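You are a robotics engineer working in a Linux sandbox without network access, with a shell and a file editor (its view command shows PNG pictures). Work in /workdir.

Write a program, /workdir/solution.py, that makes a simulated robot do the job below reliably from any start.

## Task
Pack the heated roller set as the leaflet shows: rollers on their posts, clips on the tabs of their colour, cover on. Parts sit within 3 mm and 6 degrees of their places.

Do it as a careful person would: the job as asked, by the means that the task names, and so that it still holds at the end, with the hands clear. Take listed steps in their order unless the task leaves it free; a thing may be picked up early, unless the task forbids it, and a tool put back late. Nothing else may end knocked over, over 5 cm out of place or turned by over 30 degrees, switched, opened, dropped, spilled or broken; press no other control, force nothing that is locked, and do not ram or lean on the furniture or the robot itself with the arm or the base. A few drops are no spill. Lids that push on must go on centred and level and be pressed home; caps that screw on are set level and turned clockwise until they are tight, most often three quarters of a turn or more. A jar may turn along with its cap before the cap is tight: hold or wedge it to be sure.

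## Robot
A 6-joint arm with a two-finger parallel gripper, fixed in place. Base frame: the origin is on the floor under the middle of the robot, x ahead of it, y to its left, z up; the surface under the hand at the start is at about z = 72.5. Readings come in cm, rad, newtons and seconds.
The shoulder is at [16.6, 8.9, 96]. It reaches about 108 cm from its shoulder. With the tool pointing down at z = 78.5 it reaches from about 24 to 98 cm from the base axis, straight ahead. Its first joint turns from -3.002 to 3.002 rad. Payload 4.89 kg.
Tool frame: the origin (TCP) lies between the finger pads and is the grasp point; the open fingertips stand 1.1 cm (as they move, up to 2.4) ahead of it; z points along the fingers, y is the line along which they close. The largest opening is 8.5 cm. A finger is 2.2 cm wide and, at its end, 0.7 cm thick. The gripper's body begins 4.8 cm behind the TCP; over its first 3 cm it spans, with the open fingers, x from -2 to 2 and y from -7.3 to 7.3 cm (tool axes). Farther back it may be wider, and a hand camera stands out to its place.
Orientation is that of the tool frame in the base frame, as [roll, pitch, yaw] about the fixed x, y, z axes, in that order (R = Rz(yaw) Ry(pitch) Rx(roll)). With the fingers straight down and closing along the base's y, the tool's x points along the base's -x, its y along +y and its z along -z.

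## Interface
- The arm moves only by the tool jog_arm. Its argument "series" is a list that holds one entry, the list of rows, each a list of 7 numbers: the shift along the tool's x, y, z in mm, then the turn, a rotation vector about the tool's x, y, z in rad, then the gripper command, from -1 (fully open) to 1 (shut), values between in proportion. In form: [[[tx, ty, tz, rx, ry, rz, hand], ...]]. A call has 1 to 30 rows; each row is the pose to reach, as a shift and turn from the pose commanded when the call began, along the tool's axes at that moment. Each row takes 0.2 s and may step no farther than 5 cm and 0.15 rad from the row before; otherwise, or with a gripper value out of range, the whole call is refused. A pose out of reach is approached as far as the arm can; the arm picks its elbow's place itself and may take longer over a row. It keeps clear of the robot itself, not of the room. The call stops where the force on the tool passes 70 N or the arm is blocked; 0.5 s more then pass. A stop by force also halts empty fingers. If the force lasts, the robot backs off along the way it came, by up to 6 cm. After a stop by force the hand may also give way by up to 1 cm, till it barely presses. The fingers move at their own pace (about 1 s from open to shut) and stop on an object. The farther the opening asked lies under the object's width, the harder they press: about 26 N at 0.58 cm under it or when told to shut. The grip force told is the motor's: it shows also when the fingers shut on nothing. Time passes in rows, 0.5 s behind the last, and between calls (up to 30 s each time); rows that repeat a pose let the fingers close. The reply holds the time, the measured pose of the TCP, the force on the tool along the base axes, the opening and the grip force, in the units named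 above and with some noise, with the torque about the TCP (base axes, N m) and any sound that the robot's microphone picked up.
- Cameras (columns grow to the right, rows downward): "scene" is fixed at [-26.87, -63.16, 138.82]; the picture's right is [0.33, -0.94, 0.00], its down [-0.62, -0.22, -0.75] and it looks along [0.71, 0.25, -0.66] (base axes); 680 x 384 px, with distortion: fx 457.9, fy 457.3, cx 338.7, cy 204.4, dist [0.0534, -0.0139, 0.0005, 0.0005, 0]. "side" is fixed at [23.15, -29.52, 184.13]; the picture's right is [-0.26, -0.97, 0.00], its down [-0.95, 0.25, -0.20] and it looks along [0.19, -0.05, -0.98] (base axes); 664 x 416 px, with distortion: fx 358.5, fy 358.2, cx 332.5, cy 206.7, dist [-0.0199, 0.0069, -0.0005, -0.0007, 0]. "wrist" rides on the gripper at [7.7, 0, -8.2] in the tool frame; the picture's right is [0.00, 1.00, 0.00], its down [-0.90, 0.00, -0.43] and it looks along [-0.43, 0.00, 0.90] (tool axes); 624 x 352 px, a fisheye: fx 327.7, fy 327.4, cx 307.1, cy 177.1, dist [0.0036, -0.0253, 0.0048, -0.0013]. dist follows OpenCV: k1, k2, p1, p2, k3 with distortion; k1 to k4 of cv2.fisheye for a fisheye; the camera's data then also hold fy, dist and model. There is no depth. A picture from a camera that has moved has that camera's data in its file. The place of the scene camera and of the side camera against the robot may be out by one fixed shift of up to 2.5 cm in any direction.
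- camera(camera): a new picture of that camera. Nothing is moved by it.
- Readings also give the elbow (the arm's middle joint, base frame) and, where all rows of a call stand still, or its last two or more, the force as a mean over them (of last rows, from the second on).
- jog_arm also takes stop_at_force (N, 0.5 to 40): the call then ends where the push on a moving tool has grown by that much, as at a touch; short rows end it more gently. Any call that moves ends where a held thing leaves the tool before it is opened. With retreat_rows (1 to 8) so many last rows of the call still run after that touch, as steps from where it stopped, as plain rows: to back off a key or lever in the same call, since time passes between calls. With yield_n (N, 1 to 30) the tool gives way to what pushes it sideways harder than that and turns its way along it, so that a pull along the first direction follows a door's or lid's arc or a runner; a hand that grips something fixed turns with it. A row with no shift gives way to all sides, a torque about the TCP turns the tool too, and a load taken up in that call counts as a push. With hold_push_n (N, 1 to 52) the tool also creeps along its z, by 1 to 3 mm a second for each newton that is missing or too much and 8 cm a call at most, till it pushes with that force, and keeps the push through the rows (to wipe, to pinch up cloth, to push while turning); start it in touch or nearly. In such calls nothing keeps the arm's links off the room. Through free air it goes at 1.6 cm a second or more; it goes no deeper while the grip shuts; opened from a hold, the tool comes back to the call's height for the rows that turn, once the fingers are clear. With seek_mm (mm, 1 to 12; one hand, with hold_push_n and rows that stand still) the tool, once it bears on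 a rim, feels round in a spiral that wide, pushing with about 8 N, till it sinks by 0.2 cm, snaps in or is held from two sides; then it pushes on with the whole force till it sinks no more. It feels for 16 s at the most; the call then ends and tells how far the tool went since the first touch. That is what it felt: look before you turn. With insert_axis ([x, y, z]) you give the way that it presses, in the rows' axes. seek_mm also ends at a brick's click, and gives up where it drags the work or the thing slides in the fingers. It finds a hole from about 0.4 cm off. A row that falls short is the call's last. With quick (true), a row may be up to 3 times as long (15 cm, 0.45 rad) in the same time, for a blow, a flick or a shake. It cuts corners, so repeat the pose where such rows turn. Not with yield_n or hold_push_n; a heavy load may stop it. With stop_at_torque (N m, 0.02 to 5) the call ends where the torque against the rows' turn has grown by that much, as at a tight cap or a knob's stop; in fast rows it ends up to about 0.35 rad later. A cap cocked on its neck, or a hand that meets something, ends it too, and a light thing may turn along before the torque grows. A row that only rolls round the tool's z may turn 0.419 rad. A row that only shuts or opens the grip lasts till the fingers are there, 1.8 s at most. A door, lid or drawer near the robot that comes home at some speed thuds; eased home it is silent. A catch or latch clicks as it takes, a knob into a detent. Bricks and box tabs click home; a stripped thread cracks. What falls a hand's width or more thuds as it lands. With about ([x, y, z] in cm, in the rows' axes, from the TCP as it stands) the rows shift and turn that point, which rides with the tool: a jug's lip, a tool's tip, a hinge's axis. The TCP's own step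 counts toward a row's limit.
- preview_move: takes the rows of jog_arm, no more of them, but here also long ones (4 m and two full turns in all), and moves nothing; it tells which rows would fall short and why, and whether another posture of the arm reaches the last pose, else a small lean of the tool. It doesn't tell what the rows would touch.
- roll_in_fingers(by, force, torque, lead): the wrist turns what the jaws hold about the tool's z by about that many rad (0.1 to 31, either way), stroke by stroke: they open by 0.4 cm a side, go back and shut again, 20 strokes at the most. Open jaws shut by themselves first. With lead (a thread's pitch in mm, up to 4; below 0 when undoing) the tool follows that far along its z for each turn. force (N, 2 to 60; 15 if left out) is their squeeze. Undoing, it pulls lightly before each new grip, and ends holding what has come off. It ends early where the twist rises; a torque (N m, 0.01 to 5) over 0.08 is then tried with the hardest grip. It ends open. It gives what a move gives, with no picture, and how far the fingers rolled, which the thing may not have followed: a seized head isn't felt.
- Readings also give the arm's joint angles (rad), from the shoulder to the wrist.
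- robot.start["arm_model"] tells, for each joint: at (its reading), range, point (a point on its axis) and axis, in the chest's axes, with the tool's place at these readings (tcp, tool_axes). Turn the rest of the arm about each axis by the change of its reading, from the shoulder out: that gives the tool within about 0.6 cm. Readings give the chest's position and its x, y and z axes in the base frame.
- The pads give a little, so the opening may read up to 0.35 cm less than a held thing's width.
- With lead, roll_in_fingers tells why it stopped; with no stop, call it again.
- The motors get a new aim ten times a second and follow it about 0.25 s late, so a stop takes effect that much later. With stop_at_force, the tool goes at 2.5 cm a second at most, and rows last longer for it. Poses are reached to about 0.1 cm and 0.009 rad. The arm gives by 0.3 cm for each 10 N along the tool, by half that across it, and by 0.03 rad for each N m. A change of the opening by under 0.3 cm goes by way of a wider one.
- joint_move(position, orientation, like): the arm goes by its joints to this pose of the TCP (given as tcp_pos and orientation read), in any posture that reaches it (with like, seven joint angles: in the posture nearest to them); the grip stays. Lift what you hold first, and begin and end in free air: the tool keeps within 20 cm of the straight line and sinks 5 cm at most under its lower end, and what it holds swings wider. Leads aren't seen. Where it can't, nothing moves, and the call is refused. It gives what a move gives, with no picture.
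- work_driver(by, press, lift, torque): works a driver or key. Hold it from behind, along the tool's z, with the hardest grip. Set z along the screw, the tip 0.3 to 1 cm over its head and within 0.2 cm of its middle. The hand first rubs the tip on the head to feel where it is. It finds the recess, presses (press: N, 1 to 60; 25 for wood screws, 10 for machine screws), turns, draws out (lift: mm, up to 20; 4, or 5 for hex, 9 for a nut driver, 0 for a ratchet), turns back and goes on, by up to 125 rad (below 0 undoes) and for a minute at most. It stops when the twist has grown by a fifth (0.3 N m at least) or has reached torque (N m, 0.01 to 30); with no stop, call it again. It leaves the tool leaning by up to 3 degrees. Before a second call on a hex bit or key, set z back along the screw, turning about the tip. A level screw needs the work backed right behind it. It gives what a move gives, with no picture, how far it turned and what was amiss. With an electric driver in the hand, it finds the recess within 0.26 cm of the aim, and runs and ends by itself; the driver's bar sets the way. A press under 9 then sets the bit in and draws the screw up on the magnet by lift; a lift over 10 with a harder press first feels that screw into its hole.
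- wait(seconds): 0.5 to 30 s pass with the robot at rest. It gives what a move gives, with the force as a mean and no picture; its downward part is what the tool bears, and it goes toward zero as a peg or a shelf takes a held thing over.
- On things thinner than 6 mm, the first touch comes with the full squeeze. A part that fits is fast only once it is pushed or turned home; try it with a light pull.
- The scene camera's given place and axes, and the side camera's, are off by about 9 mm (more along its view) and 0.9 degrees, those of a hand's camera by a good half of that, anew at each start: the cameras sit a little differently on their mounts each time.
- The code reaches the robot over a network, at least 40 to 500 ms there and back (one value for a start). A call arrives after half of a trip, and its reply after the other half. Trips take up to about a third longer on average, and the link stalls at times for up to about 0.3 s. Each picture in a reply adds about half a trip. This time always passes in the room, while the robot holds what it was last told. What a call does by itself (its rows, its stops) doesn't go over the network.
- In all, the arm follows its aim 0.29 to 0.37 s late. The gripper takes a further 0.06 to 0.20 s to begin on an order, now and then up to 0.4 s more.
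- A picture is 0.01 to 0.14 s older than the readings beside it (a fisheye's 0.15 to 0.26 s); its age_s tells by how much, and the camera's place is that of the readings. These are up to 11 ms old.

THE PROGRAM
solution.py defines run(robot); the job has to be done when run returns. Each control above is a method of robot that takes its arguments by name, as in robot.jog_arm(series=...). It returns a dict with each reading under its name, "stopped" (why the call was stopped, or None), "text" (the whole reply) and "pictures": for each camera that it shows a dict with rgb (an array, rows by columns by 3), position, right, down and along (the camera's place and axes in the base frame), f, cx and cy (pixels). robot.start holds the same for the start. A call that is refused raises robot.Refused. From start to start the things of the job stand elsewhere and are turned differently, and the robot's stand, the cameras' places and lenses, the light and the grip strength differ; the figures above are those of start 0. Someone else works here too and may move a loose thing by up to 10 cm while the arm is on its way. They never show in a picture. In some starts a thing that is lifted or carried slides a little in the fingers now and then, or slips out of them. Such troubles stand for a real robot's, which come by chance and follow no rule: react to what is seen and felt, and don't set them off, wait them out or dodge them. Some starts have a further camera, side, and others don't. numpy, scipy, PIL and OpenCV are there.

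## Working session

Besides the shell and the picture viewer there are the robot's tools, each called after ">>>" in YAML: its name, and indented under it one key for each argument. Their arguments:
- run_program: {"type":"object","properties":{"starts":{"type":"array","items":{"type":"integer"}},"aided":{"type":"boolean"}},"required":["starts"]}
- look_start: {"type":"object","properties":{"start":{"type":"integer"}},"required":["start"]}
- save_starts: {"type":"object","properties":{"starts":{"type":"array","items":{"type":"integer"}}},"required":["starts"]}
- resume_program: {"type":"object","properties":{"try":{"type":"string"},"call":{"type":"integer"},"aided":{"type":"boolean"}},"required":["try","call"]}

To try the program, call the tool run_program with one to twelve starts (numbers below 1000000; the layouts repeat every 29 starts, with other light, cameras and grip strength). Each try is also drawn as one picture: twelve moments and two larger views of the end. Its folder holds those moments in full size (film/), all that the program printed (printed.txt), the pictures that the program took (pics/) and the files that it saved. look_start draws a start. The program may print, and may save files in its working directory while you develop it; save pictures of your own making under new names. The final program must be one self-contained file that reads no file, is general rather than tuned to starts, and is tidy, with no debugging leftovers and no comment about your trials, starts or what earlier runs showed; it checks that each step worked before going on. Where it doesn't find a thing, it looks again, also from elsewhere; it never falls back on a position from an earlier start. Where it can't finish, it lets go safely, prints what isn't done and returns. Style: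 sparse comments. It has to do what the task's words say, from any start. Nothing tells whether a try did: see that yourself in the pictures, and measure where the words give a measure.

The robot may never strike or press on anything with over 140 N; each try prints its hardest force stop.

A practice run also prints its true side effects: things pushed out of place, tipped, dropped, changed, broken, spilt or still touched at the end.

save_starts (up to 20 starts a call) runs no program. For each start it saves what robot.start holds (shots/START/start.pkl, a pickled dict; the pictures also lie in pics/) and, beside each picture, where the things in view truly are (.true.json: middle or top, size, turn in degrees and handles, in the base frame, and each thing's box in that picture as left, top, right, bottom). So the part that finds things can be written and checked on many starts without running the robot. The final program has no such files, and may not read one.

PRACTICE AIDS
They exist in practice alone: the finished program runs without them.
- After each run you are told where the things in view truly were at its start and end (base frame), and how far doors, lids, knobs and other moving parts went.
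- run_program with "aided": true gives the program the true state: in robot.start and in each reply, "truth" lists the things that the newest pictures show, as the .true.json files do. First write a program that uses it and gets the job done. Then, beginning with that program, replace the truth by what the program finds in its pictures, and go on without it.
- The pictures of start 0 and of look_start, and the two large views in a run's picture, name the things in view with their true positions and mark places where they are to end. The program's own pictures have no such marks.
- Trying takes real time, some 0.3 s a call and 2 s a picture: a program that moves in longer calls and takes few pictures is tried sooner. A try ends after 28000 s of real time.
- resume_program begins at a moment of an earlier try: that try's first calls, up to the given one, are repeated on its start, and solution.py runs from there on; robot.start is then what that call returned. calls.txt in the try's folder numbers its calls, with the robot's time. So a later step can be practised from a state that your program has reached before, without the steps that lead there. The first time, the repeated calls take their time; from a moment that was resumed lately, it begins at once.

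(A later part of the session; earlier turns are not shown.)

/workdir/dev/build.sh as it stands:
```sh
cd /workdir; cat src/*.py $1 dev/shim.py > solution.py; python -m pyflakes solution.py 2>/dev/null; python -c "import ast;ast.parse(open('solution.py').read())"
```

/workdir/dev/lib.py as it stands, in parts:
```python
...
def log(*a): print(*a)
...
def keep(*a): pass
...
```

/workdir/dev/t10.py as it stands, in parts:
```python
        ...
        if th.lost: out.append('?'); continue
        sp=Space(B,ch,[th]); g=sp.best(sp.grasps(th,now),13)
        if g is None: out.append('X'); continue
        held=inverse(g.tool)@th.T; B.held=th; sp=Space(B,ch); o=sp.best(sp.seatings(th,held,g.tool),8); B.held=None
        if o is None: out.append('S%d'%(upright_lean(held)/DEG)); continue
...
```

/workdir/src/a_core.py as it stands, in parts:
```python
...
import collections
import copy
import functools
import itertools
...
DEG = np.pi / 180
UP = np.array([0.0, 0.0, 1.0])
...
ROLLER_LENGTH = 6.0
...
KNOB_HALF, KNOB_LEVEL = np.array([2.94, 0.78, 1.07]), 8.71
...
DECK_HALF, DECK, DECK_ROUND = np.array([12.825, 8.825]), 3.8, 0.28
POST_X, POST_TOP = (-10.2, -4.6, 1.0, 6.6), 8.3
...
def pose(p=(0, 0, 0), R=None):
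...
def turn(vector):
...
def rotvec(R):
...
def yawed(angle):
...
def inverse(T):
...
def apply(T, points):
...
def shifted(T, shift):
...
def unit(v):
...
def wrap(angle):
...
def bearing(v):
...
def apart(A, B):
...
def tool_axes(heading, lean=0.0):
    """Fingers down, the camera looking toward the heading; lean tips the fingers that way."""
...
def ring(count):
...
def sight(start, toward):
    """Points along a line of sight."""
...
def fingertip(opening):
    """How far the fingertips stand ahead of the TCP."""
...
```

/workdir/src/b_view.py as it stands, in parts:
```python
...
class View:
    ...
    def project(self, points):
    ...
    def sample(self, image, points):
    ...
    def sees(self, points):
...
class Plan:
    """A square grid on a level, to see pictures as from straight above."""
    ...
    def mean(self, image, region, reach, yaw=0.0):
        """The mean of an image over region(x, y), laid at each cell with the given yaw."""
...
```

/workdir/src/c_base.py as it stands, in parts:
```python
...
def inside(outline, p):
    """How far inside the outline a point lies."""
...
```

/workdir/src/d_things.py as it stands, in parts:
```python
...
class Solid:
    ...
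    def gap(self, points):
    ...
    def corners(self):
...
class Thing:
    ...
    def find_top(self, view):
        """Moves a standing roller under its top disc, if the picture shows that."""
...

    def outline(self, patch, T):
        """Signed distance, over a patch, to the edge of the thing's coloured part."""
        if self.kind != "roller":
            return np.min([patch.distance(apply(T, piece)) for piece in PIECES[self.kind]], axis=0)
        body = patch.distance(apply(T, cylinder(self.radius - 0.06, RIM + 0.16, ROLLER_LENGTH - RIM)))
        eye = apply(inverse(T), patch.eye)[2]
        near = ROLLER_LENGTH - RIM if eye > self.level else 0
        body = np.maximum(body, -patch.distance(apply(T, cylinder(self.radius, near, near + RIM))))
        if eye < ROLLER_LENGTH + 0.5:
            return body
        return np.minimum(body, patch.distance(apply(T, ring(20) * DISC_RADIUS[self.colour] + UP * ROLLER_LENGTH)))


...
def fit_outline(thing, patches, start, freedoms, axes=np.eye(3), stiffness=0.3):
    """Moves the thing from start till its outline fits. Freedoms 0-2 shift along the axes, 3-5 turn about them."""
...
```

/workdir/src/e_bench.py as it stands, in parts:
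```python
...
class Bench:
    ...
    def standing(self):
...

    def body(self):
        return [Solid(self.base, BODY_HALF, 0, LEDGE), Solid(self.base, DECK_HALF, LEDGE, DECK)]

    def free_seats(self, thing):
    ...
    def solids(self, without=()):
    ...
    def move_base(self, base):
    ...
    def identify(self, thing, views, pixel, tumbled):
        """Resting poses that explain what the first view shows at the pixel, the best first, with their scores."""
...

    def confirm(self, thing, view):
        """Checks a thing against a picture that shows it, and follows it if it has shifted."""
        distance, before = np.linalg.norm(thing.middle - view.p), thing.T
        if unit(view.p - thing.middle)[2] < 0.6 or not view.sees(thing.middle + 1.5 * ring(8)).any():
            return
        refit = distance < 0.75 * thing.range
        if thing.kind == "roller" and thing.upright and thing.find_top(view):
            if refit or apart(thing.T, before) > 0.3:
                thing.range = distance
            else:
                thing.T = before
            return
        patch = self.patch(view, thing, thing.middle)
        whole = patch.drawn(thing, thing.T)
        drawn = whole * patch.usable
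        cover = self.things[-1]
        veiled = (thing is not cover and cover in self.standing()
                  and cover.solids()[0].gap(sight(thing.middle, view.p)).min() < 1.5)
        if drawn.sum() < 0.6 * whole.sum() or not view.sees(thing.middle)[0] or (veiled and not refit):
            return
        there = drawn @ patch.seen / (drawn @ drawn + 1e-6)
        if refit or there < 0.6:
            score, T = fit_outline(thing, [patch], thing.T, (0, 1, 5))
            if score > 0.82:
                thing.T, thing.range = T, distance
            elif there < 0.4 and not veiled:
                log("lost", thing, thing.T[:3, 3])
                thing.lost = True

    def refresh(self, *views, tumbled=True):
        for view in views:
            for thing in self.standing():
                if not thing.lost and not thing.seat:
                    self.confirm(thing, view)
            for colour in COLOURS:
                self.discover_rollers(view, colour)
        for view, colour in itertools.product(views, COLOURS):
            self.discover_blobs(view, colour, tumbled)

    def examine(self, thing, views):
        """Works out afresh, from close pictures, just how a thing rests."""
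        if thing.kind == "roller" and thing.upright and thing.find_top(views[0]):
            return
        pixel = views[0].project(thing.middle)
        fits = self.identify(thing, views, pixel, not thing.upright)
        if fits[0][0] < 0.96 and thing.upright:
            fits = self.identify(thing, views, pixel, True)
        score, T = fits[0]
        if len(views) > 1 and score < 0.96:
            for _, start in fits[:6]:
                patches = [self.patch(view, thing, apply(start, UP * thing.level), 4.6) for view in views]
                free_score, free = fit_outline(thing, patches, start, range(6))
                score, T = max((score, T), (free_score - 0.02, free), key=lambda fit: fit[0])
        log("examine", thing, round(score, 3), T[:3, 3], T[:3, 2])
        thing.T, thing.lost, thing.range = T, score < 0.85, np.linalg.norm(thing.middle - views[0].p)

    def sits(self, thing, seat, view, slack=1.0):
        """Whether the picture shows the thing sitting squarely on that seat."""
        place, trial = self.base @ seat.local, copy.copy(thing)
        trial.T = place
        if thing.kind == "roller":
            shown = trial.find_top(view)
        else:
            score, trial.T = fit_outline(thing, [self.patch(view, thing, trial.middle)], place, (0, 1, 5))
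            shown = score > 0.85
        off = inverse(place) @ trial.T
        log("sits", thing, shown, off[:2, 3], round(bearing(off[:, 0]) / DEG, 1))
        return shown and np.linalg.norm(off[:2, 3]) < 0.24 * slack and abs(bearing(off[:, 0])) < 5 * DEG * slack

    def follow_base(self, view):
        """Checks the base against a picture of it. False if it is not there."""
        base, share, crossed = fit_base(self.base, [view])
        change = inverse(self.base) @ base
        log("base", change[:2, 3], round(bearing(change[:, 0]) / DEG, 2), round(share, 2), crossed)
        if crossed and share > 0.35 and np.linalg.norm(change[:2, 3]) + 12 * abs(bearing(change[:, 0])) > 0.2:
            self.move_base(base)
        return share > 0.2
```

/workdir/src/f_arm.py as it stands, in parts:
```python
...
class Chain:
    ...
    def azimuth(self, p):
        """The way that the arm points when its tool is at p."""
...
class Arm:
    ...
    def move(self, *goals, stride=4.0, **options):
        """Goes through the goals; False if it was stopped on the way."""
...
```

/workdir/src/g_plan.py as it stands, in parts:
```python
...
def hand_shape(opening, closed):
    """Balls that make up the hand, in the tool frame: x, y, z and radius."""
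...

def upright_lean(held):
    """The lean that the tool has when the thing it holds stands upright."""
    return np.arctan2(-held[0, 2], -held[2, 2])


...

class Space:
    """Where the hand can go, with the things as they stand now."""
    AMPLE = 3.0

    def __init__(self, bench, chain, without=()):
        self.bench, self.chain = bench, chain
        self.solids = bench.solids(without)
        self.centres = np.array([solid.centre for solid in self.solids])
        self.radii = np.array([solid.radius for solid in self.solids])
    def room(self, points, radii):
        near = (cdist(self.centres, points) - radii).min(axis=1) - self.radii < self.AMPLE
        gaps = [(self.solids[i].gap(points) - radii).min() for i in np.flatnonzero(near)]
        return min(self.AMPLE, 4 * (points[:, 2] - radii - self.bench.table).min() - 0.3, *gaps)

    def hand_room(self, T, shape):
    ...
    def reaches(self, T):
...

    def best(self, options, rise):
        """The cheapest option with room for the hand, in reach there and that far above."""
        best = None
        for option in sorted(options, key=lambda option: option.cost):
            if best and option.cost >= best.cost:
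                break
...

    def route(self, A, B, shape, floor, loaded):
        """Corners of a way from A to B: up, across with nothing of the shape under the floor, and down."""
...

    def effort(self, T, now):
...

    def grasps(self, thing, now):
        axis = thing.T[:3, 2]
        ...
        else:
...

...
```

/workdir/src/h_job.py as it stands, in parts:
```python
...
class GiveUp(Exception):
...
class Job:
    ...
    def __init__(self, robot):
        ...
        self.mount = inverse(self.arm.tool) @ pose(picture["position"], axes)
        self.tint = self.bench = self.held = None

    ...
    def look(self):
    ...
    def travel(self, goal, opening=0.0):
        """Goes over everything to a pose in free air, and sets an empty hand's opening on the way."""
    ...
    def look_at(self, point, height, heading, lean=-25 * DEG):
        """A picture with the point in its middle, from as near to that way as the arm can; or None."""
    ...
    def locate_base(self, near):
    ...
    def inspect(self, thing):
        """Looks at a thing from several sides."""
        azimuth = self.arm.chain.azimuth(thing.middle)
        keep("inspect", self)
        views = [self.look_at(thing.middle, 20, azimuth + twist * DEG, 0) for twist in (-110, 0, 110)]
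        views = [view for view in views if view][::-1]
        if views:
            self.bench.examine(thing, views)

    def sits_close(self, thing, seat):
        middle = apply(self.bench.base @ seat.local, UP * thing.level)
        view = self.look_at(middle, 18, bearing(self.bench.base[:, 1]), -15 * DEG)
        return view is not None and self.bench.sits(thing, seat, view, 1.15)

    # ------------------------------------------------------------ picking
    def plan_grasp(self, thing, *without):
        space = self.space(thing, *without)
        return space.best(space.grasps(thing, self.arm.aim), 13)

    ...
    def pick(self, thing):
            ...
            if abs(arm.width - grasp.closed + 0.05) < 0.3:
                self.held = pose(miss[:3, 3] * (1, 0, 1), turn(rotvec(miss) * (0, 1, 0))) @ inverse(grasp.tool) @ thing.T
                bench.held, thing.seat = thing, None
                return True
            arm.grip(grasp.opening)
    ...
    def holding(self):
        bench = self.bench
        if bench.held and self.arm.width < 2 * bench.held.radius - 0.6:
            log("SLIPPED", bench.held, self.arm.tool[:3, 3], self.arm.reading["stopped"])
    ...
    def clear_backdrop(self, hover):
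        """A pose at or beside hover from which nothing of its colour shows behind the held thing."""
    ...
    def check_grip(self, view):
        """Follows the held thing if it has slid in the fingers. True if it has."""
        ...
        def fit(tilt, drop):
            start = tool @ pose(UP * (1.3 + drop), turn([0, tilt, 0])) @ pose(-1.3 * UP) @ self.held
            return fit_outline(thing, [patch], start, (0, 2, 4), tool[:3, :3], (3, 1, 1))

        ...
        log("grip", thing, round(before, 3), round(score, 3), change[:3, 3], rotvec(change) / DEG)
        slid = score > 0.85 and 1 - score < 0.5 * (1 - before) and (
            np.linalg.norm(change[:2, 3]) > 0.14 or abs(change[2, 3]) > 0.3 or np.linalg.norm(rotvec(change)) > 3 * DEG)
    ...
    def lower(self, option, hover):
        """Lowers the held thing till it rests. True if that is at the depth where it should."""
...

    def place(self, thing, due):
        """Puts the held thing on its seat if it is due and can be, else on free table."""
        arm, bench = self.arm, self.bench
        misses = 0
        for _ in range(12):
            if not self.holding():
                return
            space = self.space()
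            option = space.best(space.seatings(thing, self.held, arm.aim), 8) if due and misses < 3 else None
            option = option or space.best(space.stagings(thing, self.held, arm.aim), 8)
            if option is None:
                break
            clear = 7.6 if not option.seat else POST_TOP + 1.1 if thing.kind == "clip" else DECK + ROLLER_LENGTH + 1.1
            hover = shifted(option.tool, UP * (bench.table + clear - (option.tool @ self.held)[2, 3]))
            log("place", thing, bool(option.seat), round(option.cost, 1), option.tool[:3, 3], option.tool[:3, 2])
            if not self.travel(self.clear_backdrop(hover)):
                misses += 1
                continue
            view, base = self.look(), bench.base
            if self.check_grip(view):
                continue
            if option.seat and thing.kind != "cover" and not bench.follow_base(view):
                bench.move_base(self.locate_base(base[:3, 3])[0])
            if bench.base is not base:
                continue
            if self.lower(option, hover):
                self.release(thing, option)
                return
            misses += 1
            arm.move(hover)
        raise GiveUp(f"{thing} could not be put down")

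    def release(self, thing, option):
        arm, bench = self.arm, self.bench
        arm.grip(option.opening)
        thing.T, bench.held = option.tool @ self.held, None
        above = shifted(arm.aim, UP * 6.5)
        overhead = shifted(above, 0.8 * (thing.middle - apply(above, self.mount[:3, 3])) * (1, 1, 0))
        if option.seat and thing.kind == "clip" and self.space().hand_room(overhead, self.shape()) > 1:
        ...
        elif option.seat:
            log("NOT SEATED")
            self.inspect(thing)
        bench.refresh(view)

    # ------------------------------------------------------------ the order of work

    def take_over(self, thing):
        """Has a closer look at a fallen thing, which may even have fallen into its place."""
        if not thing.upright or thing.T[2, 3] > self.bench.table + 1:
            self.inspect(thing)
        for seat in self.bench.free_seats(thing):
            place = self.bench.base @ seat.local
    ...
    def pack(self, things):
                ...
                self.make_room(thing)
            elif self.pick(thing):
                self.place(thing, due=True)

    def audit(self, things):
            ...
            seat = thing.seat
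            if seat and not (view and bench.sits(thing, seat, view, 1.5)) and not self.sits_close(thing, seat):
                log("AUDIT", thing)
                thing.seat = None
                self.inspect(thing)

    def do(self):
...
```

```bash
cd /workdir; python - <<'E'
def sub(f,a,b):
    s=open(f).read(); assert s.count(a)==1,(f,a,s.count(a)); open(f,'w').write(s.replace(a,b))
def between(f,a,b,new):
    s=open(f).read(); i=s.index(a); j=s.index(b,i) if b else len(s); open(f,'w').write(s[:i]+new+s[j:])

# ---- things
sub('src/d_things.py','''    def outline(self, patch, T):''','''    def orient(self, views, habit):
        """Turns a fallen roller end for end if its disc shows at the other end; habit decides if neither shows."""
        axis = self.T[:3, 2]
        vote = 0.05 * np.sign(axis @ habit)
        for view, side in itertools.product(views, (1, -1)):
            spots = apply(self.T, 0.3 * ring(6) + UP * self.level * (1 + side))
            facing = side * unit(view.p - spots[0]) @ axis
            if facing > 0.3 and view.sees(spots).all():
                vote += side * facing * (view.sample(view.colour[self.colour], spots).mean() - 0.45)
        log("orient", round(vote, 2))
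        if vote < 0:
            self.T = self.T @ pose(UP * ROLLER_LENGTH, turn([np.pi, 0, 0]))

    def outline(self, patch, T):''')

# ---- bench
between('src/e_bench.py','    def confirm(self','    def refresh','''    def showing(self, thing, view):
        """How much of a thing the picture could show, and how much of that has its colour."""
        patch = self.patch(view, thing, thing.middle)
        whole = patch.drawn(thing, thing.T)
        drawn = whole * patch.usable
        cover = self.things[-1]
        veiled = (thing is not cover and cover in self.standing()
                  and cover.solids()[0].gap(sight(thing.middle, view.p)[3:]).min() < 1.0)
        share = drawn.sum() / whole.sum() * view.sees(thing.middle)[0] * (not veiled)
        return patch, share, drawn @ patch.seen / (drawn @ drawn + 1e-6)

    def confirm(self, thing, view):
        """Checks a thing against a picture that shows it, and follows it if it has shifted."""
        distance, before = np.linalg.norm(thing.middle - view.p), thing.T
        steepness = unit(view.p - thing.middle)[2]
        if steepness < 0.6 or not view.sees(thing.middle + 1.5 * ring(8)).any():
            return
        refit, has_disc = distance < 0.75 * thing.range, thing.kind == "roller" and thing.upright
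        if has_disc and thing.find_top(view):
            if refit or apart(thing.T, before) > 0.3:
                thing.range = distance
            else:
                thing.T = before
            return
        patch, share, there = self.showing(thing, view)
        if share < 0.6:
            return
        if has_disc and steepness > 0.87 and view.sees(apply(thing.T, 1.8 * ring(8) + UP * ROLLER_LENGTH)).all():
            thing.lost = True
        elif refit or there < 0.7:
            score, T = fit_outline(thing, [patch], thing.T, (0, 1, 5))
            if score > 0.82:
                thing.T, thing.range = T, distance
            thing.lost = score <= 0.82 and there < 0.5
        if thing.lost: log("lost", thing, thing.T[:3, 3], round(there, 2))

''')
between('src/e_bench.py','    def examine(self','    def follow_base','''    def examine(self, thing, views):
        """Works out afresh, from close pictures, just how a thing rests."""
        if thing.kind == "roller" and thing.upright and thing.find_top(views[0]):
            return
        pixel = views[0].project(thing.middle)

        def refit(start, freedoms, bonus):
            patches = [self.patch(view, thing, apply(start, UP * thing.level), 4.6) for view in views]
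            score, T = fit_outline(thing, patches, start, freedoms)
            return score + bonus, T

        fits = self.identify(thing, views, pixel, False) if thing.upright else []
        if len(views) == 1 and not thing.level_on_table(self.table):
            fits.append(refit(thing.T, (0, 1, 5), 0.03))
        if max([score for score, _ in fits], default=0) < 0.96:
            fits += self.identify(thing, views, pixel, True)
        fits.sort(key=lambda fit: -fit[0])
        if len(views) > 1 and fits[0][0] < 0.98:
            fits += [refit(T, range(6), -0.02) for _, T in fits[:6]]
        score, T = max(fits, key=lambda fit: fit[0])
        habit, thing.T = thing.T[:3, 2], T
        thing.lost, thing.range = score < 0.85, np.linalg.norm(thing.middle - views[0].p)
        if thing.kind == "roller":
            thing.orient(views, habit)
        log("examine", thing, round(score, 3), thing.T[:3, 3], thing.T[:3, 2])

    def sits(self, thing, seat, view, slack=1.0):
        """Whether the picture shows the thing sitting squarely on that seat; None if it cannot tell."""
        place, kept = self.base @ seat.local, thing.T
        thing.T = place
        patch, share, there = self.showing(thing, view)
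        if thing.kind == "roller":
            shown, T = thing.find_top(view), thing.T
            absent = view.sees(apply(place, 1.8 * ring(8) + UP * ROLLER_LENGTH)).all()
        else:
            score, T = fit_outline(thing, [patch], place, (0, 1, 5))
            shown, absent = score > 0.85 and share > 0.5, score < 0.75 and share > 0.6
        thing.T, off = kept, inverse(place) @ T
        log("sits", thing, shown, absent, round(share, 2), off[:2, 3], round(bearing(off[:, 0]) / DEG, 1))
        if not shown:
            return False if absent else None
        return bool(np.linalg.norm(off[:2, 3]) < 0.24 * slack and abs(bearing(off[:, 0])) < 5.5 * DEG * slack)

''')
sub('src/e_bench.py','not thing.level_on_table(self.table)','self.fallen(thing)')
sub('src/e_bench.py','''    def body(self):''','''    def fallen(self, thing):
        """Whether a thing does anything but stand level on the table."""
        return thing.T[2, 2] < np.cos(1 * DEG) or abs(thing.T[2, 3] - self.table) > 0.3

    def body(self):''')
sub('src/a_core.py','import copy\n','')

# ---- planning
between('src/g_plan.py','def upright_lean','class Space','''def lean_for(up):
    """The lean that the tool has when this direction of its own frame points up."""
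    return np.arctan2(-up[0], -up[2])


def plumb_axes(y):
    """Tool axes that close along y and point as nearly down as they can."""
    down = unit(y * y[2] - UP)
    return np.c_[np.cross(y, down), y, down]


Option = collections.namedtuple("Option", "cost tool opening closed seat", defaults=[None])

# Changes to a grasp that make room: what each costs, the shift in the tool frame, and the opening saved.
TIGHTER = sorted((1.5 * less + 4 * abs(x) + 1.5 * saved, (x, 0, -less), saved)
                 for less in (0, 0.4, 0.8, 1.2) for x in (0, 0.5, -0.5) for saved in (0, 0.7))


''')
between('src/g_plan.py','    def best(self','    def route','''    def best(self, options, rise, changes=((0, (0, 0, 0), 0),)):
        """The cheapest option with room for the hand, in reach there and that far above."""
        best = None
        for option in sorted(options, key=lambda option: option.cost):
            for extra, shift, saved in changes:
                if best and option.cost + extra >= best.cost:
                    break
                tool, opening = option.tool @ pose(shift), option.opening - saved
                room = self.hand_room(tool, hand_shape(round(opening, 1), round(option.closed, 1)))
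                cost = option.cost + extra + 5 * max(1.2 - room, 0) ** 2 + 0.3 * (self.AMPLE - room)
                if room > 0.1 and (best is None or cost < best.cost):
                    if not (self.reaches(shifted(tool, UP * rise)) and self.reaches(tool)):
                        break
                    best = option._replace(cost=cost, tool=tool, opening=opening)
                elif room < -1.2 and not extra:
                    break
        return best

''')
sub('src/g_plan.py','''        return min(self.AMPLE, 4 * (points[:, 2] - radii - self.bench.table).min() - 0.3, *gaps)''','''        low = (points[:, 2] - radii - self.bench.table).min()
        return min(self.AMPLE, max(4 * low - 0.3, low / 2 - 0.3), *gaps)''')
between('src/g_plan.py','    def grasps(self',None,'''    def holds(self, thing):
        """Ways to take a thing: the closing axis, the width, the level along the thing, and the extra cost."""
        x, y, z = thing.T[:3, :3].T
        width, lying = 2 * thing.radius, abs(z[2]) < 0.55
        if thing.kind == "cover":
            return [(y, width, KNOB_LEVEL, 0)]
        ends = [(z, 2 * thing.level, thing.level, 6)] * lying
        if thing.kind == "clip":
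            level = 1.7 if lying or z[2] < 0 else 2.1
            return [(axis, width, level, extra) for axis, extra in ((y, 0), (x, 7)) if abs(axis[2]) < 0.55] + ends
        if lying:
            return [(unit(np.cross(UP, z)), width, level, 4.1 - level) for level in (4.1, 3.0, 1.9)] + ends
        sides = [unit(side - z * (side @ z)) for side in ring(36)[:18]]
        return [(side, width, 4.1 if z[2] > 0 else 1.9, 9 * abs(side[2])) for side in sides if abs(side[2]) < 0.55]

    def grasps(self, thing, now):
        for (axis, width, level, extra), side in itertools.product(self.holds(thing), (1, -1)):
            contact, plumb = apply(thing.T, UP * level), plumb_axes(side * axis)
            for lean in np.arange(-56, 57, 7) * DEG:
                R = plumb @ turn([0, -lean, 0])
                top = thing.T[:3, 2] @ R
                final = np.pi / 2 if abs(top[1]) > 0.7 else lean_for(top)
                cost = extra + 3 * abs(lean) + self.effort(pose(contact, R), now)
                cost += 3 * abs(final) if -50 * DEG < final < 49 * DEG else 12 + 2 * abs(final)
                depth = 0.6 - 1.1 * abs(np.tan(lean)) if thing.kind == "cover" else 1.0
                yield Option(cost, pose(contact + R[:, 2] * (depth - fingertip(width)), R), width + 1.4, width)

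    def seatings(self, thing, held, now):
        if abs(lean_for(held[:3, 2])) > 38 * DEG or abs(held[1, 1]) < 0.7:
            return
        width, yaws = 2 * thing.radius, range(0, 360, 10 if thing.kind == "roller" else 180)
        for (rank, seat), yaw in itertools.product(enumerate(self.bench.free_seats(thing)), yaws):
            tool = self.bench.base @ seat.local @ pose(R=yawed(yaw * DEG)) @ inverse(held)
            yield Option(2 * rank + self.effort(tool, now), tool, width + 0.8, width, seat)

    def stagings(self, thing, held, now, width):
        """Ways to set a thing down on free table: upright, or else lying with its top end within easy reach."""
        x, y, z = held[:3, :3].T
        ups = [(z, thing.level, 0)] + [(up, thing.radius, 15) for up in (x, -x, y, -y) if thing.kind != "cover"]
        size = np.linalg.norm(thing.solids()[0].half) + 1
        spots = Plan(self.bench.base[:3, 3], self.bench.table + 1, 54, 3.0).points.reshape(-1, 3)
        free = np.min([solid.gap(spots) for solid in self.solids], axis=0) - size
        edge = np.array([inside(self.bench.outline, spot) for spot in spots]) - size
        costs = (np.maximum(7 - free, 0) + 0.5 * np.maximum(12 - edge, 0) + 99 * (np.minimum(free, edge - 1) < 0.5)
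                 + 0.2 * np.maximum(abs(np.linalg.norm(spots[:, :2], axis=1) - 64) - 10, 0)
                 + 0.04 * np.linalg.norm(spots[:, :2] - now[:2, 3], axis=1))
        hand = hand_shape(round(width + 1.0, 1), round(width, 1))
        for (up, height, extra), heading in itertools.product(ups, np.arange(0, 360, 20) * DEG):
            if abs(up[1]) > 0.7 or abs(lean_for(up)) > 58 * DEG:
                continue
            R = tool_axes(heading, lean_for(up))
            offset = UP * (height - 1) - R @ apply(held, UP * thing.level)
            lift = max(-0.8 - offset[2] - (hand[:, :3] @ R[2] - hand[:, 3]).min(), 0)
            for k in np.argsort(costs)[:24]:
                tool = pose(spots[k] + offset + UP * lift, R)
                top_end = wrap(bearing(R @ z) - self.chain.azimuth(spots[k]))
                awkward = 6 * abs(abs(top_end) - 110 * DEG) if extra else 0
                if costs[k] < 50 and lift < 1.2:
                    yield Option(costs[k] + extra + awkward + 8 * lift + self.effort(tool, now), tool, width + 1.0, width)
''')

# ---- job
sub('src/h_job.py','return space.best(space.grasps(thing, self.arm.aim), 13)','return space.best(space.grasps(thing, self.arm.aim), 13, TIGHTER)')
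sub('src/h_job.py','self.tint = self.bench = self.held = None','self.tint = self.bench = self.held = self.span = None')
sub('src/h_job.py','''                self.held = pose(miss[:3, 3] * (1, 0, 1), turn(rotvec(miss) * (0, 1, 0))) @ inverse(grasp.tool) @ thing.T
                bench.held, thing.seat = thing, None
''','''                held = inverse(grasp.tool) @ thing.T
                if thing.kind == "roller":
                    held = held @ pose(R=yawed(bearing(held[1]) - np.pi / 2 if abs(held[1, 2]) < 0.7 else bearing(held[2])))
                self.held = pose(miss[:3, 3] * (1, 0, 1), turn(rotvec(miss) * (0, 1, 0))) @ held
                self.span, self.level = grasp.closed, thing.T[2, 2] > np.cos(1 * DEG) or thing.kind != "cover"
                bench.held, thing.seat = thing, None
''')
sub('src/h_job.py','self.arm.width < 2 * bench.held.radius - 0.6','self.arm.width < self.span - 0.6')
sub('src/h_job.py','''        azimuth = self.arm.chain.azimuth(thing.middle)
        keep("inspect", self)
        views = [self.look_at(thing.middle, 20, azimuth + twist * DEG, 0) for twist in (-110, 0, 110)]
        views = [view for view in views if view][::-1]
''','''        azimuth = self.arm.chain.azimuth(thing.middle)
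        keep("inspect", self)
        twists = sorted(wrap(bearing(thing.T[:, 2]) + np.arange(4) * np.pi / 2 - azimuth), key=abs)[:3]
        views = [self.look_at(thing.middle, 19, azimuth + twist, 5 * DEG) for twist in sorted(twists)]
        views = [view for view in views if view][::-1]
''')
sub('src/h_job.py','''    def sits_close(self, thing, seat):
        middle = apply(self.bench.base @ seat.local, UP * thing.level)
        view = self.look_at(middle, 18, bearing(self.bench.base[:, 1]), -15 * DEG)
        return view is not None and self.bench.sits(thing, seat, view, 1.15)
''','''    def sits_close(self, thing, seat, slack=1.0):
        middle = apply(self.bench.base @ seat.local, UP * thing.level)
        view = self.look_at(middle, 18, bearing(self.bench.base[:, 1]), (-10 if thing.kind == "roller" else -22) * DEG)
        return view and self.bench.sits(thing, seat, view, slack)
''')
sub('src/h_job.py','''            return fit_outline(thing, [patch], start, (0, 2, 4), tool[:3, :3], (3, 1, 1))''','''            return fit_outline(thing, [patch], start, (0, 2, 4), plumb_axes(tool[:3, 1]), (3, 1, 1))''')
sub('src/h_job.py','''        slid = score > 0.85 and 1 - score < 0.5 * (1 - before) and (''','''        slid = score > 0.85 and 1 - score < (0.5 if thing.kind == "roller" else 0.35) * (1 - before) and (''')
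between('src/h_job.py','    def place(self','    def release','''    def place(self, thing, due):
        """Puts the held thing on its seat if it is due and can be, else on free table."""
        arm, bench = self.arm, self.bench
        misses = 0
        for _ in range(12):
            if not self.holding():
                return
            space = self.space()
            option = space.best(space.seatings(thing, self.held, arm.aim), 8) if due and misses < 3 else None
            option = option or space.best(space.stagings(thing, self.held, arm.aim, self.span), 8)
            if option is None:
                keep("stuck", self)
                break
            clear = 7.6 if not option.seat else POST_TOP + 1.1 if thing.kind == "clip" else DECK + ROLLER_LENGTH + 1.1
            bottom = thing.solids(option.tool @ self.held)[0].corners()[:, 2].min()
            hover = shifted(option.tool, UP * (bench.table + clear - bottom))
            log("place", thing, bool(option.seat), round(option.cost, 1), option.tool[:3, 3], option.tool[:3, 2])
            if not self.travel(self.clear_backdrop(hover) if option.seat else hover):
                misses += 1
            elif option.seat and not self.lined_up(thing):
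                continue
            elif self.lower(option, hover):
                return self.release(thing, option)
            elif self.holding():
                misses += 1
                arm.move(hover)
        raise GiveUp(f"{thing} could not be put down")

    def lined_up(self, thing):
        """Whether the held thing and the base are still where the plan has them."""
        bench, base, view = self.bench, self.bench.base, self.look()
        if self.check_grip(view):
            return False
        if thing.kind != "cover" and not bench.follow_base(view):
            bench.move_base(self.locate_base(base[:3, 3])[0])
        return bench.base is base

''')
sub('src/h_job.py','''        thing.T, bench.held = option.tool @ self.held, None
''','''        thing.T, thing.range, bench.held = option.tool @ self.held, np.inf, None
''')
sub('src/h_job.py','''            log("NOT SEATED")
            self.inspect(thing)
        bench.refresh(view)
''','''            log("NOT SEATED")
        elif thing.upright:
            thing.T = pose((*thing.T[:2, 3], bench.table), yawed(bearing(thing.T[:, 0])))
        bench.refresh(view)
''')
sub('src/h_job.py','''        if not thing.upright or thing.T[2, 3] > self.bench.table + 1:
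            self.inspect(thing)
''','''        if self.bench.fallen(thing):
            self.inspect(thing)
''')
sub('src/h_job.py','''                self.span, self.level = grasp.closed, thing.T[2, 2] > np.cos(1 * DEG) or thing.kind != "cover"
                bench.held, thing.seat = thing, None
''','''                self.span, bench.held, thing.seat = grasp.closed, thing, None
''')
sub('src/h_job.py','''            elif self.pick(thing):
                self.place(thing, due=True)
''','''            elif self.pick(thing):
                self.place(thing, due=thing.T[2, 2] > np.cos(1 * DEG))
''')
sub('src/h_job.py','''            if seat and not (view and bench.sits(thing, seat, view, 1.5)) and not self.sits_close(thing, seat):
                log("AUDIT", thing)
                thing.seat = None
                self.inspect(thing)
''','''            if seat and not (view and bench.sits(thing, seat, view, 1.4)) and self.sits_close(thing, seat, 1.4) is False:
                log("AUDIT", thing)
                thing.seat = None
''')
sub('dev/t10.py','sp.best(sp.grasps(th,now),13)','sp.best(sp.grasps(th,now),13,TIGHTER)')
sub('dev/t10.py',"held=inverse(g.tool)@th.T;","held=inverse(g.tool)@th.T; held=held@pose(R=yawed(bearing(held[1])-np.pi/2)) if th.kind=='roller' else held;")
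s=open('dev/t10.py').read().replace('upright_lean(held)','lean_for(held[:3,2])'); open('dev/t10.py','w').write(s)
E
sh dev/build.sh; cd dev; time python t10.py 0 6 9 11 | grep -v -E "^found|^blob"
```

```text
Traceback (most recent call last):
  File "/workdir/dev/t10.py", line 6, in <module>
    sp=Space(B,ch,[th]); g=sp.best(sp.grasps(th,now),13,TIGHTER)
                           ~~~~~~~^^^^^^^^^^^^^^^^^^^^^^^^^^^^^^
  File "/workdir/src/g_plan.py", line 78, in best
    for option in sorted(options, key=lambda option: option.cost):
                  ~~~~~~^^^^^^^^^^^^^^^^^^^^^^^^^^^^^^^^^^^^^^^^^
  File "/workdir/src/g_plan.py", line 132, in grasps
    for (axis, width, level, extra), side in itertools.product(self.holds(thing), (1, -1)):
                                                               ~~~~~~~~~~^^^^^^^
  File "/workdir/src/g_plan.py", line 122, in holds
    ends = [(z, 2 * thing.level, thing.level, 6)] * lying
           ~~~~~~~~~~~~~~~~~~~~~~~~~~~~~~~~~~~~~~~^~~~~~~
TypeError: can't multiply sequence by non-int of type 'numpy.bool'

real	0m8.942s
user	0m6.595s
sys	0m2.147s
```

```bash
cd /workdir; wc -l src/*.py; cat src/a_core.py src/b_view.py
```

```text
  152 src/a_core.py
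  146 src/b_view.py
  107 src/c_base.py
  204 src/d_things.py
  297 src/e_bench.py
  117 src/f_arm.py
  174 src/g_plan.py
  405 src/h_job.py
 1602 total
"""Packs the heated roller set: clips, then large, medium and small rollers, then the cover.

Lengths are in cm, angles in rad, poses are 4 x 4 matrices in the robot's base frame.
"""
import collections
import functools
import itertools

import cv2
import numpy as np
from scipy.ndimage import gaussian_filter1d, map_coordinates
from scipy.signal import fftconvolve
from scipy.spatial.distance import cdist
from scipy.spatial.transform import Rotation

DEG = np.pi / 180
UP = np.array([0.0, 0.0, 1.0])
TABLE_GUESS = 72.5

COLOURS = ("purple", "pink", "teal")
ROLLER_LENGTH = 6.0
ROLLER_RADIUS = {"purple": 1.8, "pink": 1.45, "teal": 1.15}
DISC_RADIUS = {"purple": 0.97, "pink": 0.78, "teal": 0.59}
RIM = 0.46
CLIP_HALF, CLIP_HEIGHT = 0.9, 3.4
KNOB_HALF, KNOB_LEVEL = np.array([2.94, 0.78, 1.07]), 8.71
COVER_HALF, COVER_HEIGHT = np.array([13.3, 9.3]), 7.7
LEAFLET_HALF, LEAFLET_HEIGHT, LEAFLET_DEPTH, LEAFLET_SLOPE = 21.4, 27.5, 19.5, 60 * DEG

# The base's own frame: origin on the table under its middle, x toward the tabs.
BODY_HALF, LEDGE = np.array([13.5, 9.5]), 3.0
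DECK_HALF, DECK, DECK_ROUND = np.array([12.825, 8.825]), 3.8, 0.28
POST_X, POST_TOP = (-10.2, -4.6, 1.0, 6.6), 8.3
POST_Y = {"purple": 5.6, "pink": -0.16, "teal": -5.52}
POST_RADIUS = {"purple": 1.04, "pink": 0.78, "teal": 0.5}
TAB_X, TAB_TOP = 10.81, 6.15
TAB_Y = {"purple": (7.2, 4.32), "pink": (1.44, -1.44), "teal": (-4.32, -7.2)}


# ---------------------------------------------------------------- geometry

def pose(p=(0, 0, 0), R=None):
    T = np.eye(4)
    T[:3, 3] = p
    if R is not None:
        T[:3, :3] = R
    return T


def turn(vector):
    return Rotation.from_rotvec(vector).as_matrix()


def rotvec(R):
    return Rotation.from_matrix(R[:3, :3]).as_rotvec()


def yawed(angle):
    c, s = np.cos(angle), np.sin(angle)
    return np.array([[c, -s, 0], [s, c, 0], [0, 0, 1]])


def inverse(T):
    return pose(-T[:3, 3] @ T[:3, :3], T[:3, :3].T)


def apply(T, points):
    return np.asarray(points, float) @ T[:3, :3].T + T[:3, 3]


def shifted(T, shift):
    return pose(T[:3, 3] + shift, T[:3, :3])


def unit(v):
    return v / np.maximum(np.linalg.norm(v, axis=-1, keepdims=True), 1e-9)


def wrap(angle):
    return (angle + np.pi) % (2 * np.pi) - np.pi


def bearing(v):
    return np.arctan2(v[1], v[0])


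def apart(A, B):
    return np.linalg.norm(A[:2, 3] - B[:2, 3])


def tool_axes(heading, lean=0.0):
    """Fingers down, the camera looking toward the heading; lean tips the fingers that way."""
    return yawed(heading) @ turn([0, -lean, 0]) @ np.diag([-1.0, 1.0, -1.0])


def box(xs, ys, zs):
    return np.array(list(itertools.product(xs, ys, zs)), float)


def ring(count):
    angles = np.linspace(0, 2 * np.pi, count, endpoint=False)
    return np.c_[np.cos(angles), np.sin(angles), np.zeros(count)]


def cylinder(radius, low, high):
    return np.vstack([ring(20) * radius + UP * z for z in (low, high)])


def sight(start, toward):
    """Points along a line of sight."""
    return start + np.outer(np.arange(0.5, 30), unit(toward - start))


def ramp(x, zero, one):
    return np.clip((x - zero) / (one - zero), 0, 1)


def minimise(misses, x, scale=np.inf, rounds=8, nudge=1e-3):
    """Least squares in which misses well over scale count for little."""
    def cost(r):
        return (r * r).sum() if scale == np.inf else np.log1p((r / scale) ** 2).sum()

    x = np.array(x, float)
    r = misses(x)
    for _ in range(rounds):
        J = np.array([misses(x + step) - r for step in np.eye(len(x)) * nudge]).T / nudge
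        weighted = J.T / (1 + (r / scale) ** 2)
        step = np.linalg.solve(weighted @ J + 1e-6 * np.eye(len(x)), -weighted @ r)
        for shrink in (1, 0.4, 0.1):
            trial = misses(x + shrink * step)
            if cost(trial) < cost(r):
                x, r = x + shrink * step, trial
                break
        else:
            break
        if abs(step).max() < 2e-3:
            break
    return x, r


def fingertip(opening):
    """How far the fingertips stand ahead of the TCP."""
    return np.interp(opening, (0, 2, 4.25, 6.5, 8.5), (2.4, 2.4, 2.15, 1.75, 1.1))


def finger_boxes(opening, closed=None):
    tip, y = fingertip(closed or opening), opening / 2
    return [((-x, x), (side * near, side * far), (tip - back, tip - front))
            for side in (1, -1)
            for x, near, far, front, back in ((1.1, y, y + 0.7, 0, 3.8), (0.65, y, y + 1.4, 0.6, 4.1),
                                              (1.8, y, y + 3.0, 4.1, 5.5),
                                              (1.8, y / 2, y / 2 + 5.3, 5.5, 9.0))]


# ---------------------------------------------------------------- pictures

def tints(rgb):
    """Per pixel: magenta against green, and blue against red."""
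    r, g, b = np.log(cv2.GaussianBlur(rgb.astype(np.float32), (0, 0), 0.6) + 6).transpose(2, 0, 1)
    return r + b - 2 * g, b - r


def table_tint(rgb):
    """The tint of the blue-grey table top, against which all colours are judged."""
    magenta, blue = tints(rgb)
    light = rgb[..., 1]
    plain = (light > 60) & (light < 235)
    plain &= blue > np.percentile(blue[plain], 55)
    samples = np.c_[magenta[plain], blue[plain]]
    centre = np.median(samples, axis=0)
    everything = np.c_[magenta.ravel(), blue.ravel()]
    for _ in range(5):
        centre = everything[np.linalg.norm(everything - centre, axis=1) < 0.07].mean(axis=0)
    return centre


class View:
    """One picture of the wrist camera, with what each pixel looks like."""

    def __init__(self, picture, tool, opening, mount, tint):
        self.tool, self.opening = tool, opening
        self.focal = np.array([picture["f"], picture.get("fy", picture["f"])], float)
        self.middle = np.array([picture["cx"], picture["cy"]], float)
        self.dist = np.array(picture["dist"], float)
        self.remount(mount)
        self.rgb = picture["rgb"]
        self.size = np.array(self.rgb.shape[1::-1])
        magenta, blue = tints(self.rgb)
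        magenta, blue = magenta - np.float32(tint[0]), blue - np.float32(tint[1])
        green = self.rgb[..., 1].astype(np.float32)
        self.open = 1 - self.paint([apply(tool, box(*b)) for b in finger_boxes(opening)], 3)
        bare = (np.hypot(magenta, blue) < 0.09) & (green > 45) & (self.open > 0)
        level = np.median(green[bare]) if bare.sum() > 2000 else np.percentile(green, 75)
        self.light = green / np.float32(level)
        self.table = (bare & (self.light > 0.55)).astype(np.float32)
        self.dark = ramp(self.light, 0.75, 0.55)
        self.pale = 1 - self.dark
        self.white = ramp(self.light, 0.65, 0.85) * ramp(blue, -0.08, -0.16) * ramp(abs(magenta), 0.28, 0.16)
        weight = np.maximum(magenta, 0.01) ** 3
        hue = cv2.GaussianBlur(blue * weight, (0, 0), 1.5) / cv2.GaussianBlur(weight, (0, 0), 1.5)
        purple = ramp(hue, -0.22, -0.16)
        self.colour = {"purple": ramp(magenta, 0.1, 0.5) * purple,
                       "pink": ramp(magenta, 0.08, 0.36) * (1 - purple),
                       "teal": ramp(-magenta, 0.1, 0.5)}

    def remount(self, mount):
        T = self.tool @ mount
        self.R, self.p = T[:3, :3], T[:3, 3]

    def project(self, points):
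        q = (np.asarray(points, float) - self.p) @ self.R
        r = np.maximum(np.hypot(q[..., 0], q[..., 1]), 1e-9)
        angle = np.arctan2(r, q[..., 2])
        bent = angle * np.polyval([*self.dist[::-1], 1], np.minimum(angle, 1.2) ** 2)
        return q[..., :2] * (bent / r)[..., None] * self.focal + self.middle

    def rays(self, pixels):
        n = (np.asarray(pixels, float) - self.middle) / self.focal
        bent = np.maximum(np.linalg.norm(n, axis=-1, keepdims=True), 1e-9)
        angle = bent
        for _ in range(5):
            angle = bent / np.polyval([*self.dist[::-1], 1], angle ** 2)
        return np.concatenate([n / bent * np.sin(angle), np.cos(angle)], axis=-1) @ self.R.T

    def on_level(self, pixels, z):
        rays = self.rays(pixels)
        return self.p + rays * (z - self.p[2]) / np.minimum(rays[..., 2:], -1e-3)

    def sample(self, image, points):
        pixels = self.project(points)
        return map_coordinates(image, [pixels[..., 1], pixels[..., 0]], order=1)

    def sees(self, points):
        return self.sample(self.open, np.atleast_2d(points)) > 0.99

    def paint(self, solids, grow=0):
        """A mask of what these convex solids cover."""
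        mask = np.zeros(self.size[::-1], np.uint8)
        for corners in solids:
            if ((corners - self.p) @ self.R[:, 2]).min() > 0:
                outline = cv2.convexHull(np.round(self.project(corners) * 8).astype(np.int32))
                cv2.fillConvexPoly(mask, outline, 1, shift=3)
        if grow:
            mask = cv2.dilate(mask, cv2.getStructuringElement(cv2.MORPH_ELLIPSE, (2 * grow + 1,) * 2))
        return mask.astype(np.float32)

    def edges(self, points, across, span):
        """Where the light rises most along each direction: offsets, their contrast, and if in view."""
        steps = np.linspace(-span, span, 31)
        lines = points[:, None] + across[:, None] * steps[:, None]
        light = self.sample(self.light, lines)
        rise = gaussian_filter1d(light, 1.5, axis=1, order=1, mode="nearest")
        k, i = np.clip(rise.argmax(axis=1), 1, 29), np.arange(len(points))
        before, peak, after = rise[i, k - 1], rise[i, k], rise[i, k + 1]
        fine = np.clip((before - after) / 2 / np.minimum(before - 2 * peak + after, -1e-6), -1, 1)
        contrast = light[i, np.minimum(k + 6, 30)] - light[i, np.maximum(k - 6, 0)]
        return steps[k] + fine * span / 15, contrast, self.sees(lines).all(axis=1)


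class Plan:
    """A square grid on a level, to see pictures as from straight above."""

    def __init__(self, centre, z, half, cell):
        self.cell = cell
        steps = np.arange(-half, half, cell)
        x, y = np.meshgrid(centre[0] + steps, centre[1] + steps)
        self.points = np.dstack([x, y, np.full_like(x, z)])

    def warp(self, view, *images):
        pixels = view.project(self.points).astype(np.float32)
        return [cv2.remap(np.asarray(image, np.float32), pixels, None, cv2.INTER_LINEAR) for image in images]

    def merge(self, views, *names):
        """Each cell from the nearest view that shows it."""
        nearest = np.full(self.points.shape[:2], np.inf)
        layers = np.zeros((len(names), *nearest.shape), np.float32)
        for view in views:
            shown, *warped = self.warp(view, view.open, *(getattr(view, name) for name in names))
            distance = np.where(shown > 0.99, np.linalg.norm(self.points - view.p, axis=2), np.inf)
            layers = np.where(distance < nearest, warped, layers)
            nearest = np.minimum(nearest, distance)
        return layers

    def mean(self, image, region, reach, yaw=0.0):
        """The mean of an image over region(x, y), laid at each cell with the given yaw."""
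        count = int(reach / self.cell) + 1
        x, y = np.meshgrid(*[np.arange(-count, count + 1) * self.cell] * 2)
        c, s = np.cos(yaw), np.sin(yaw)
        kernel = region(c * x + s * y, c * y - s * x).astype(np.float32)
        return fftconvolve(image, kernel[::-1, ::-1] / kernel.sum(), "same")

    def best(self, score, yaws):
        """The highest of score(yaw) over all cells and yaws: its value, point and yaw."""
        peaks = []
        for yaw in yaws:
            _, value, _, (column, row) = cv2.minMaxLoc(score(yaw))
            peaks.append((value, self.points[row, column], yaw))
        return max(peaks, key=lambda peak: peak[0])
```

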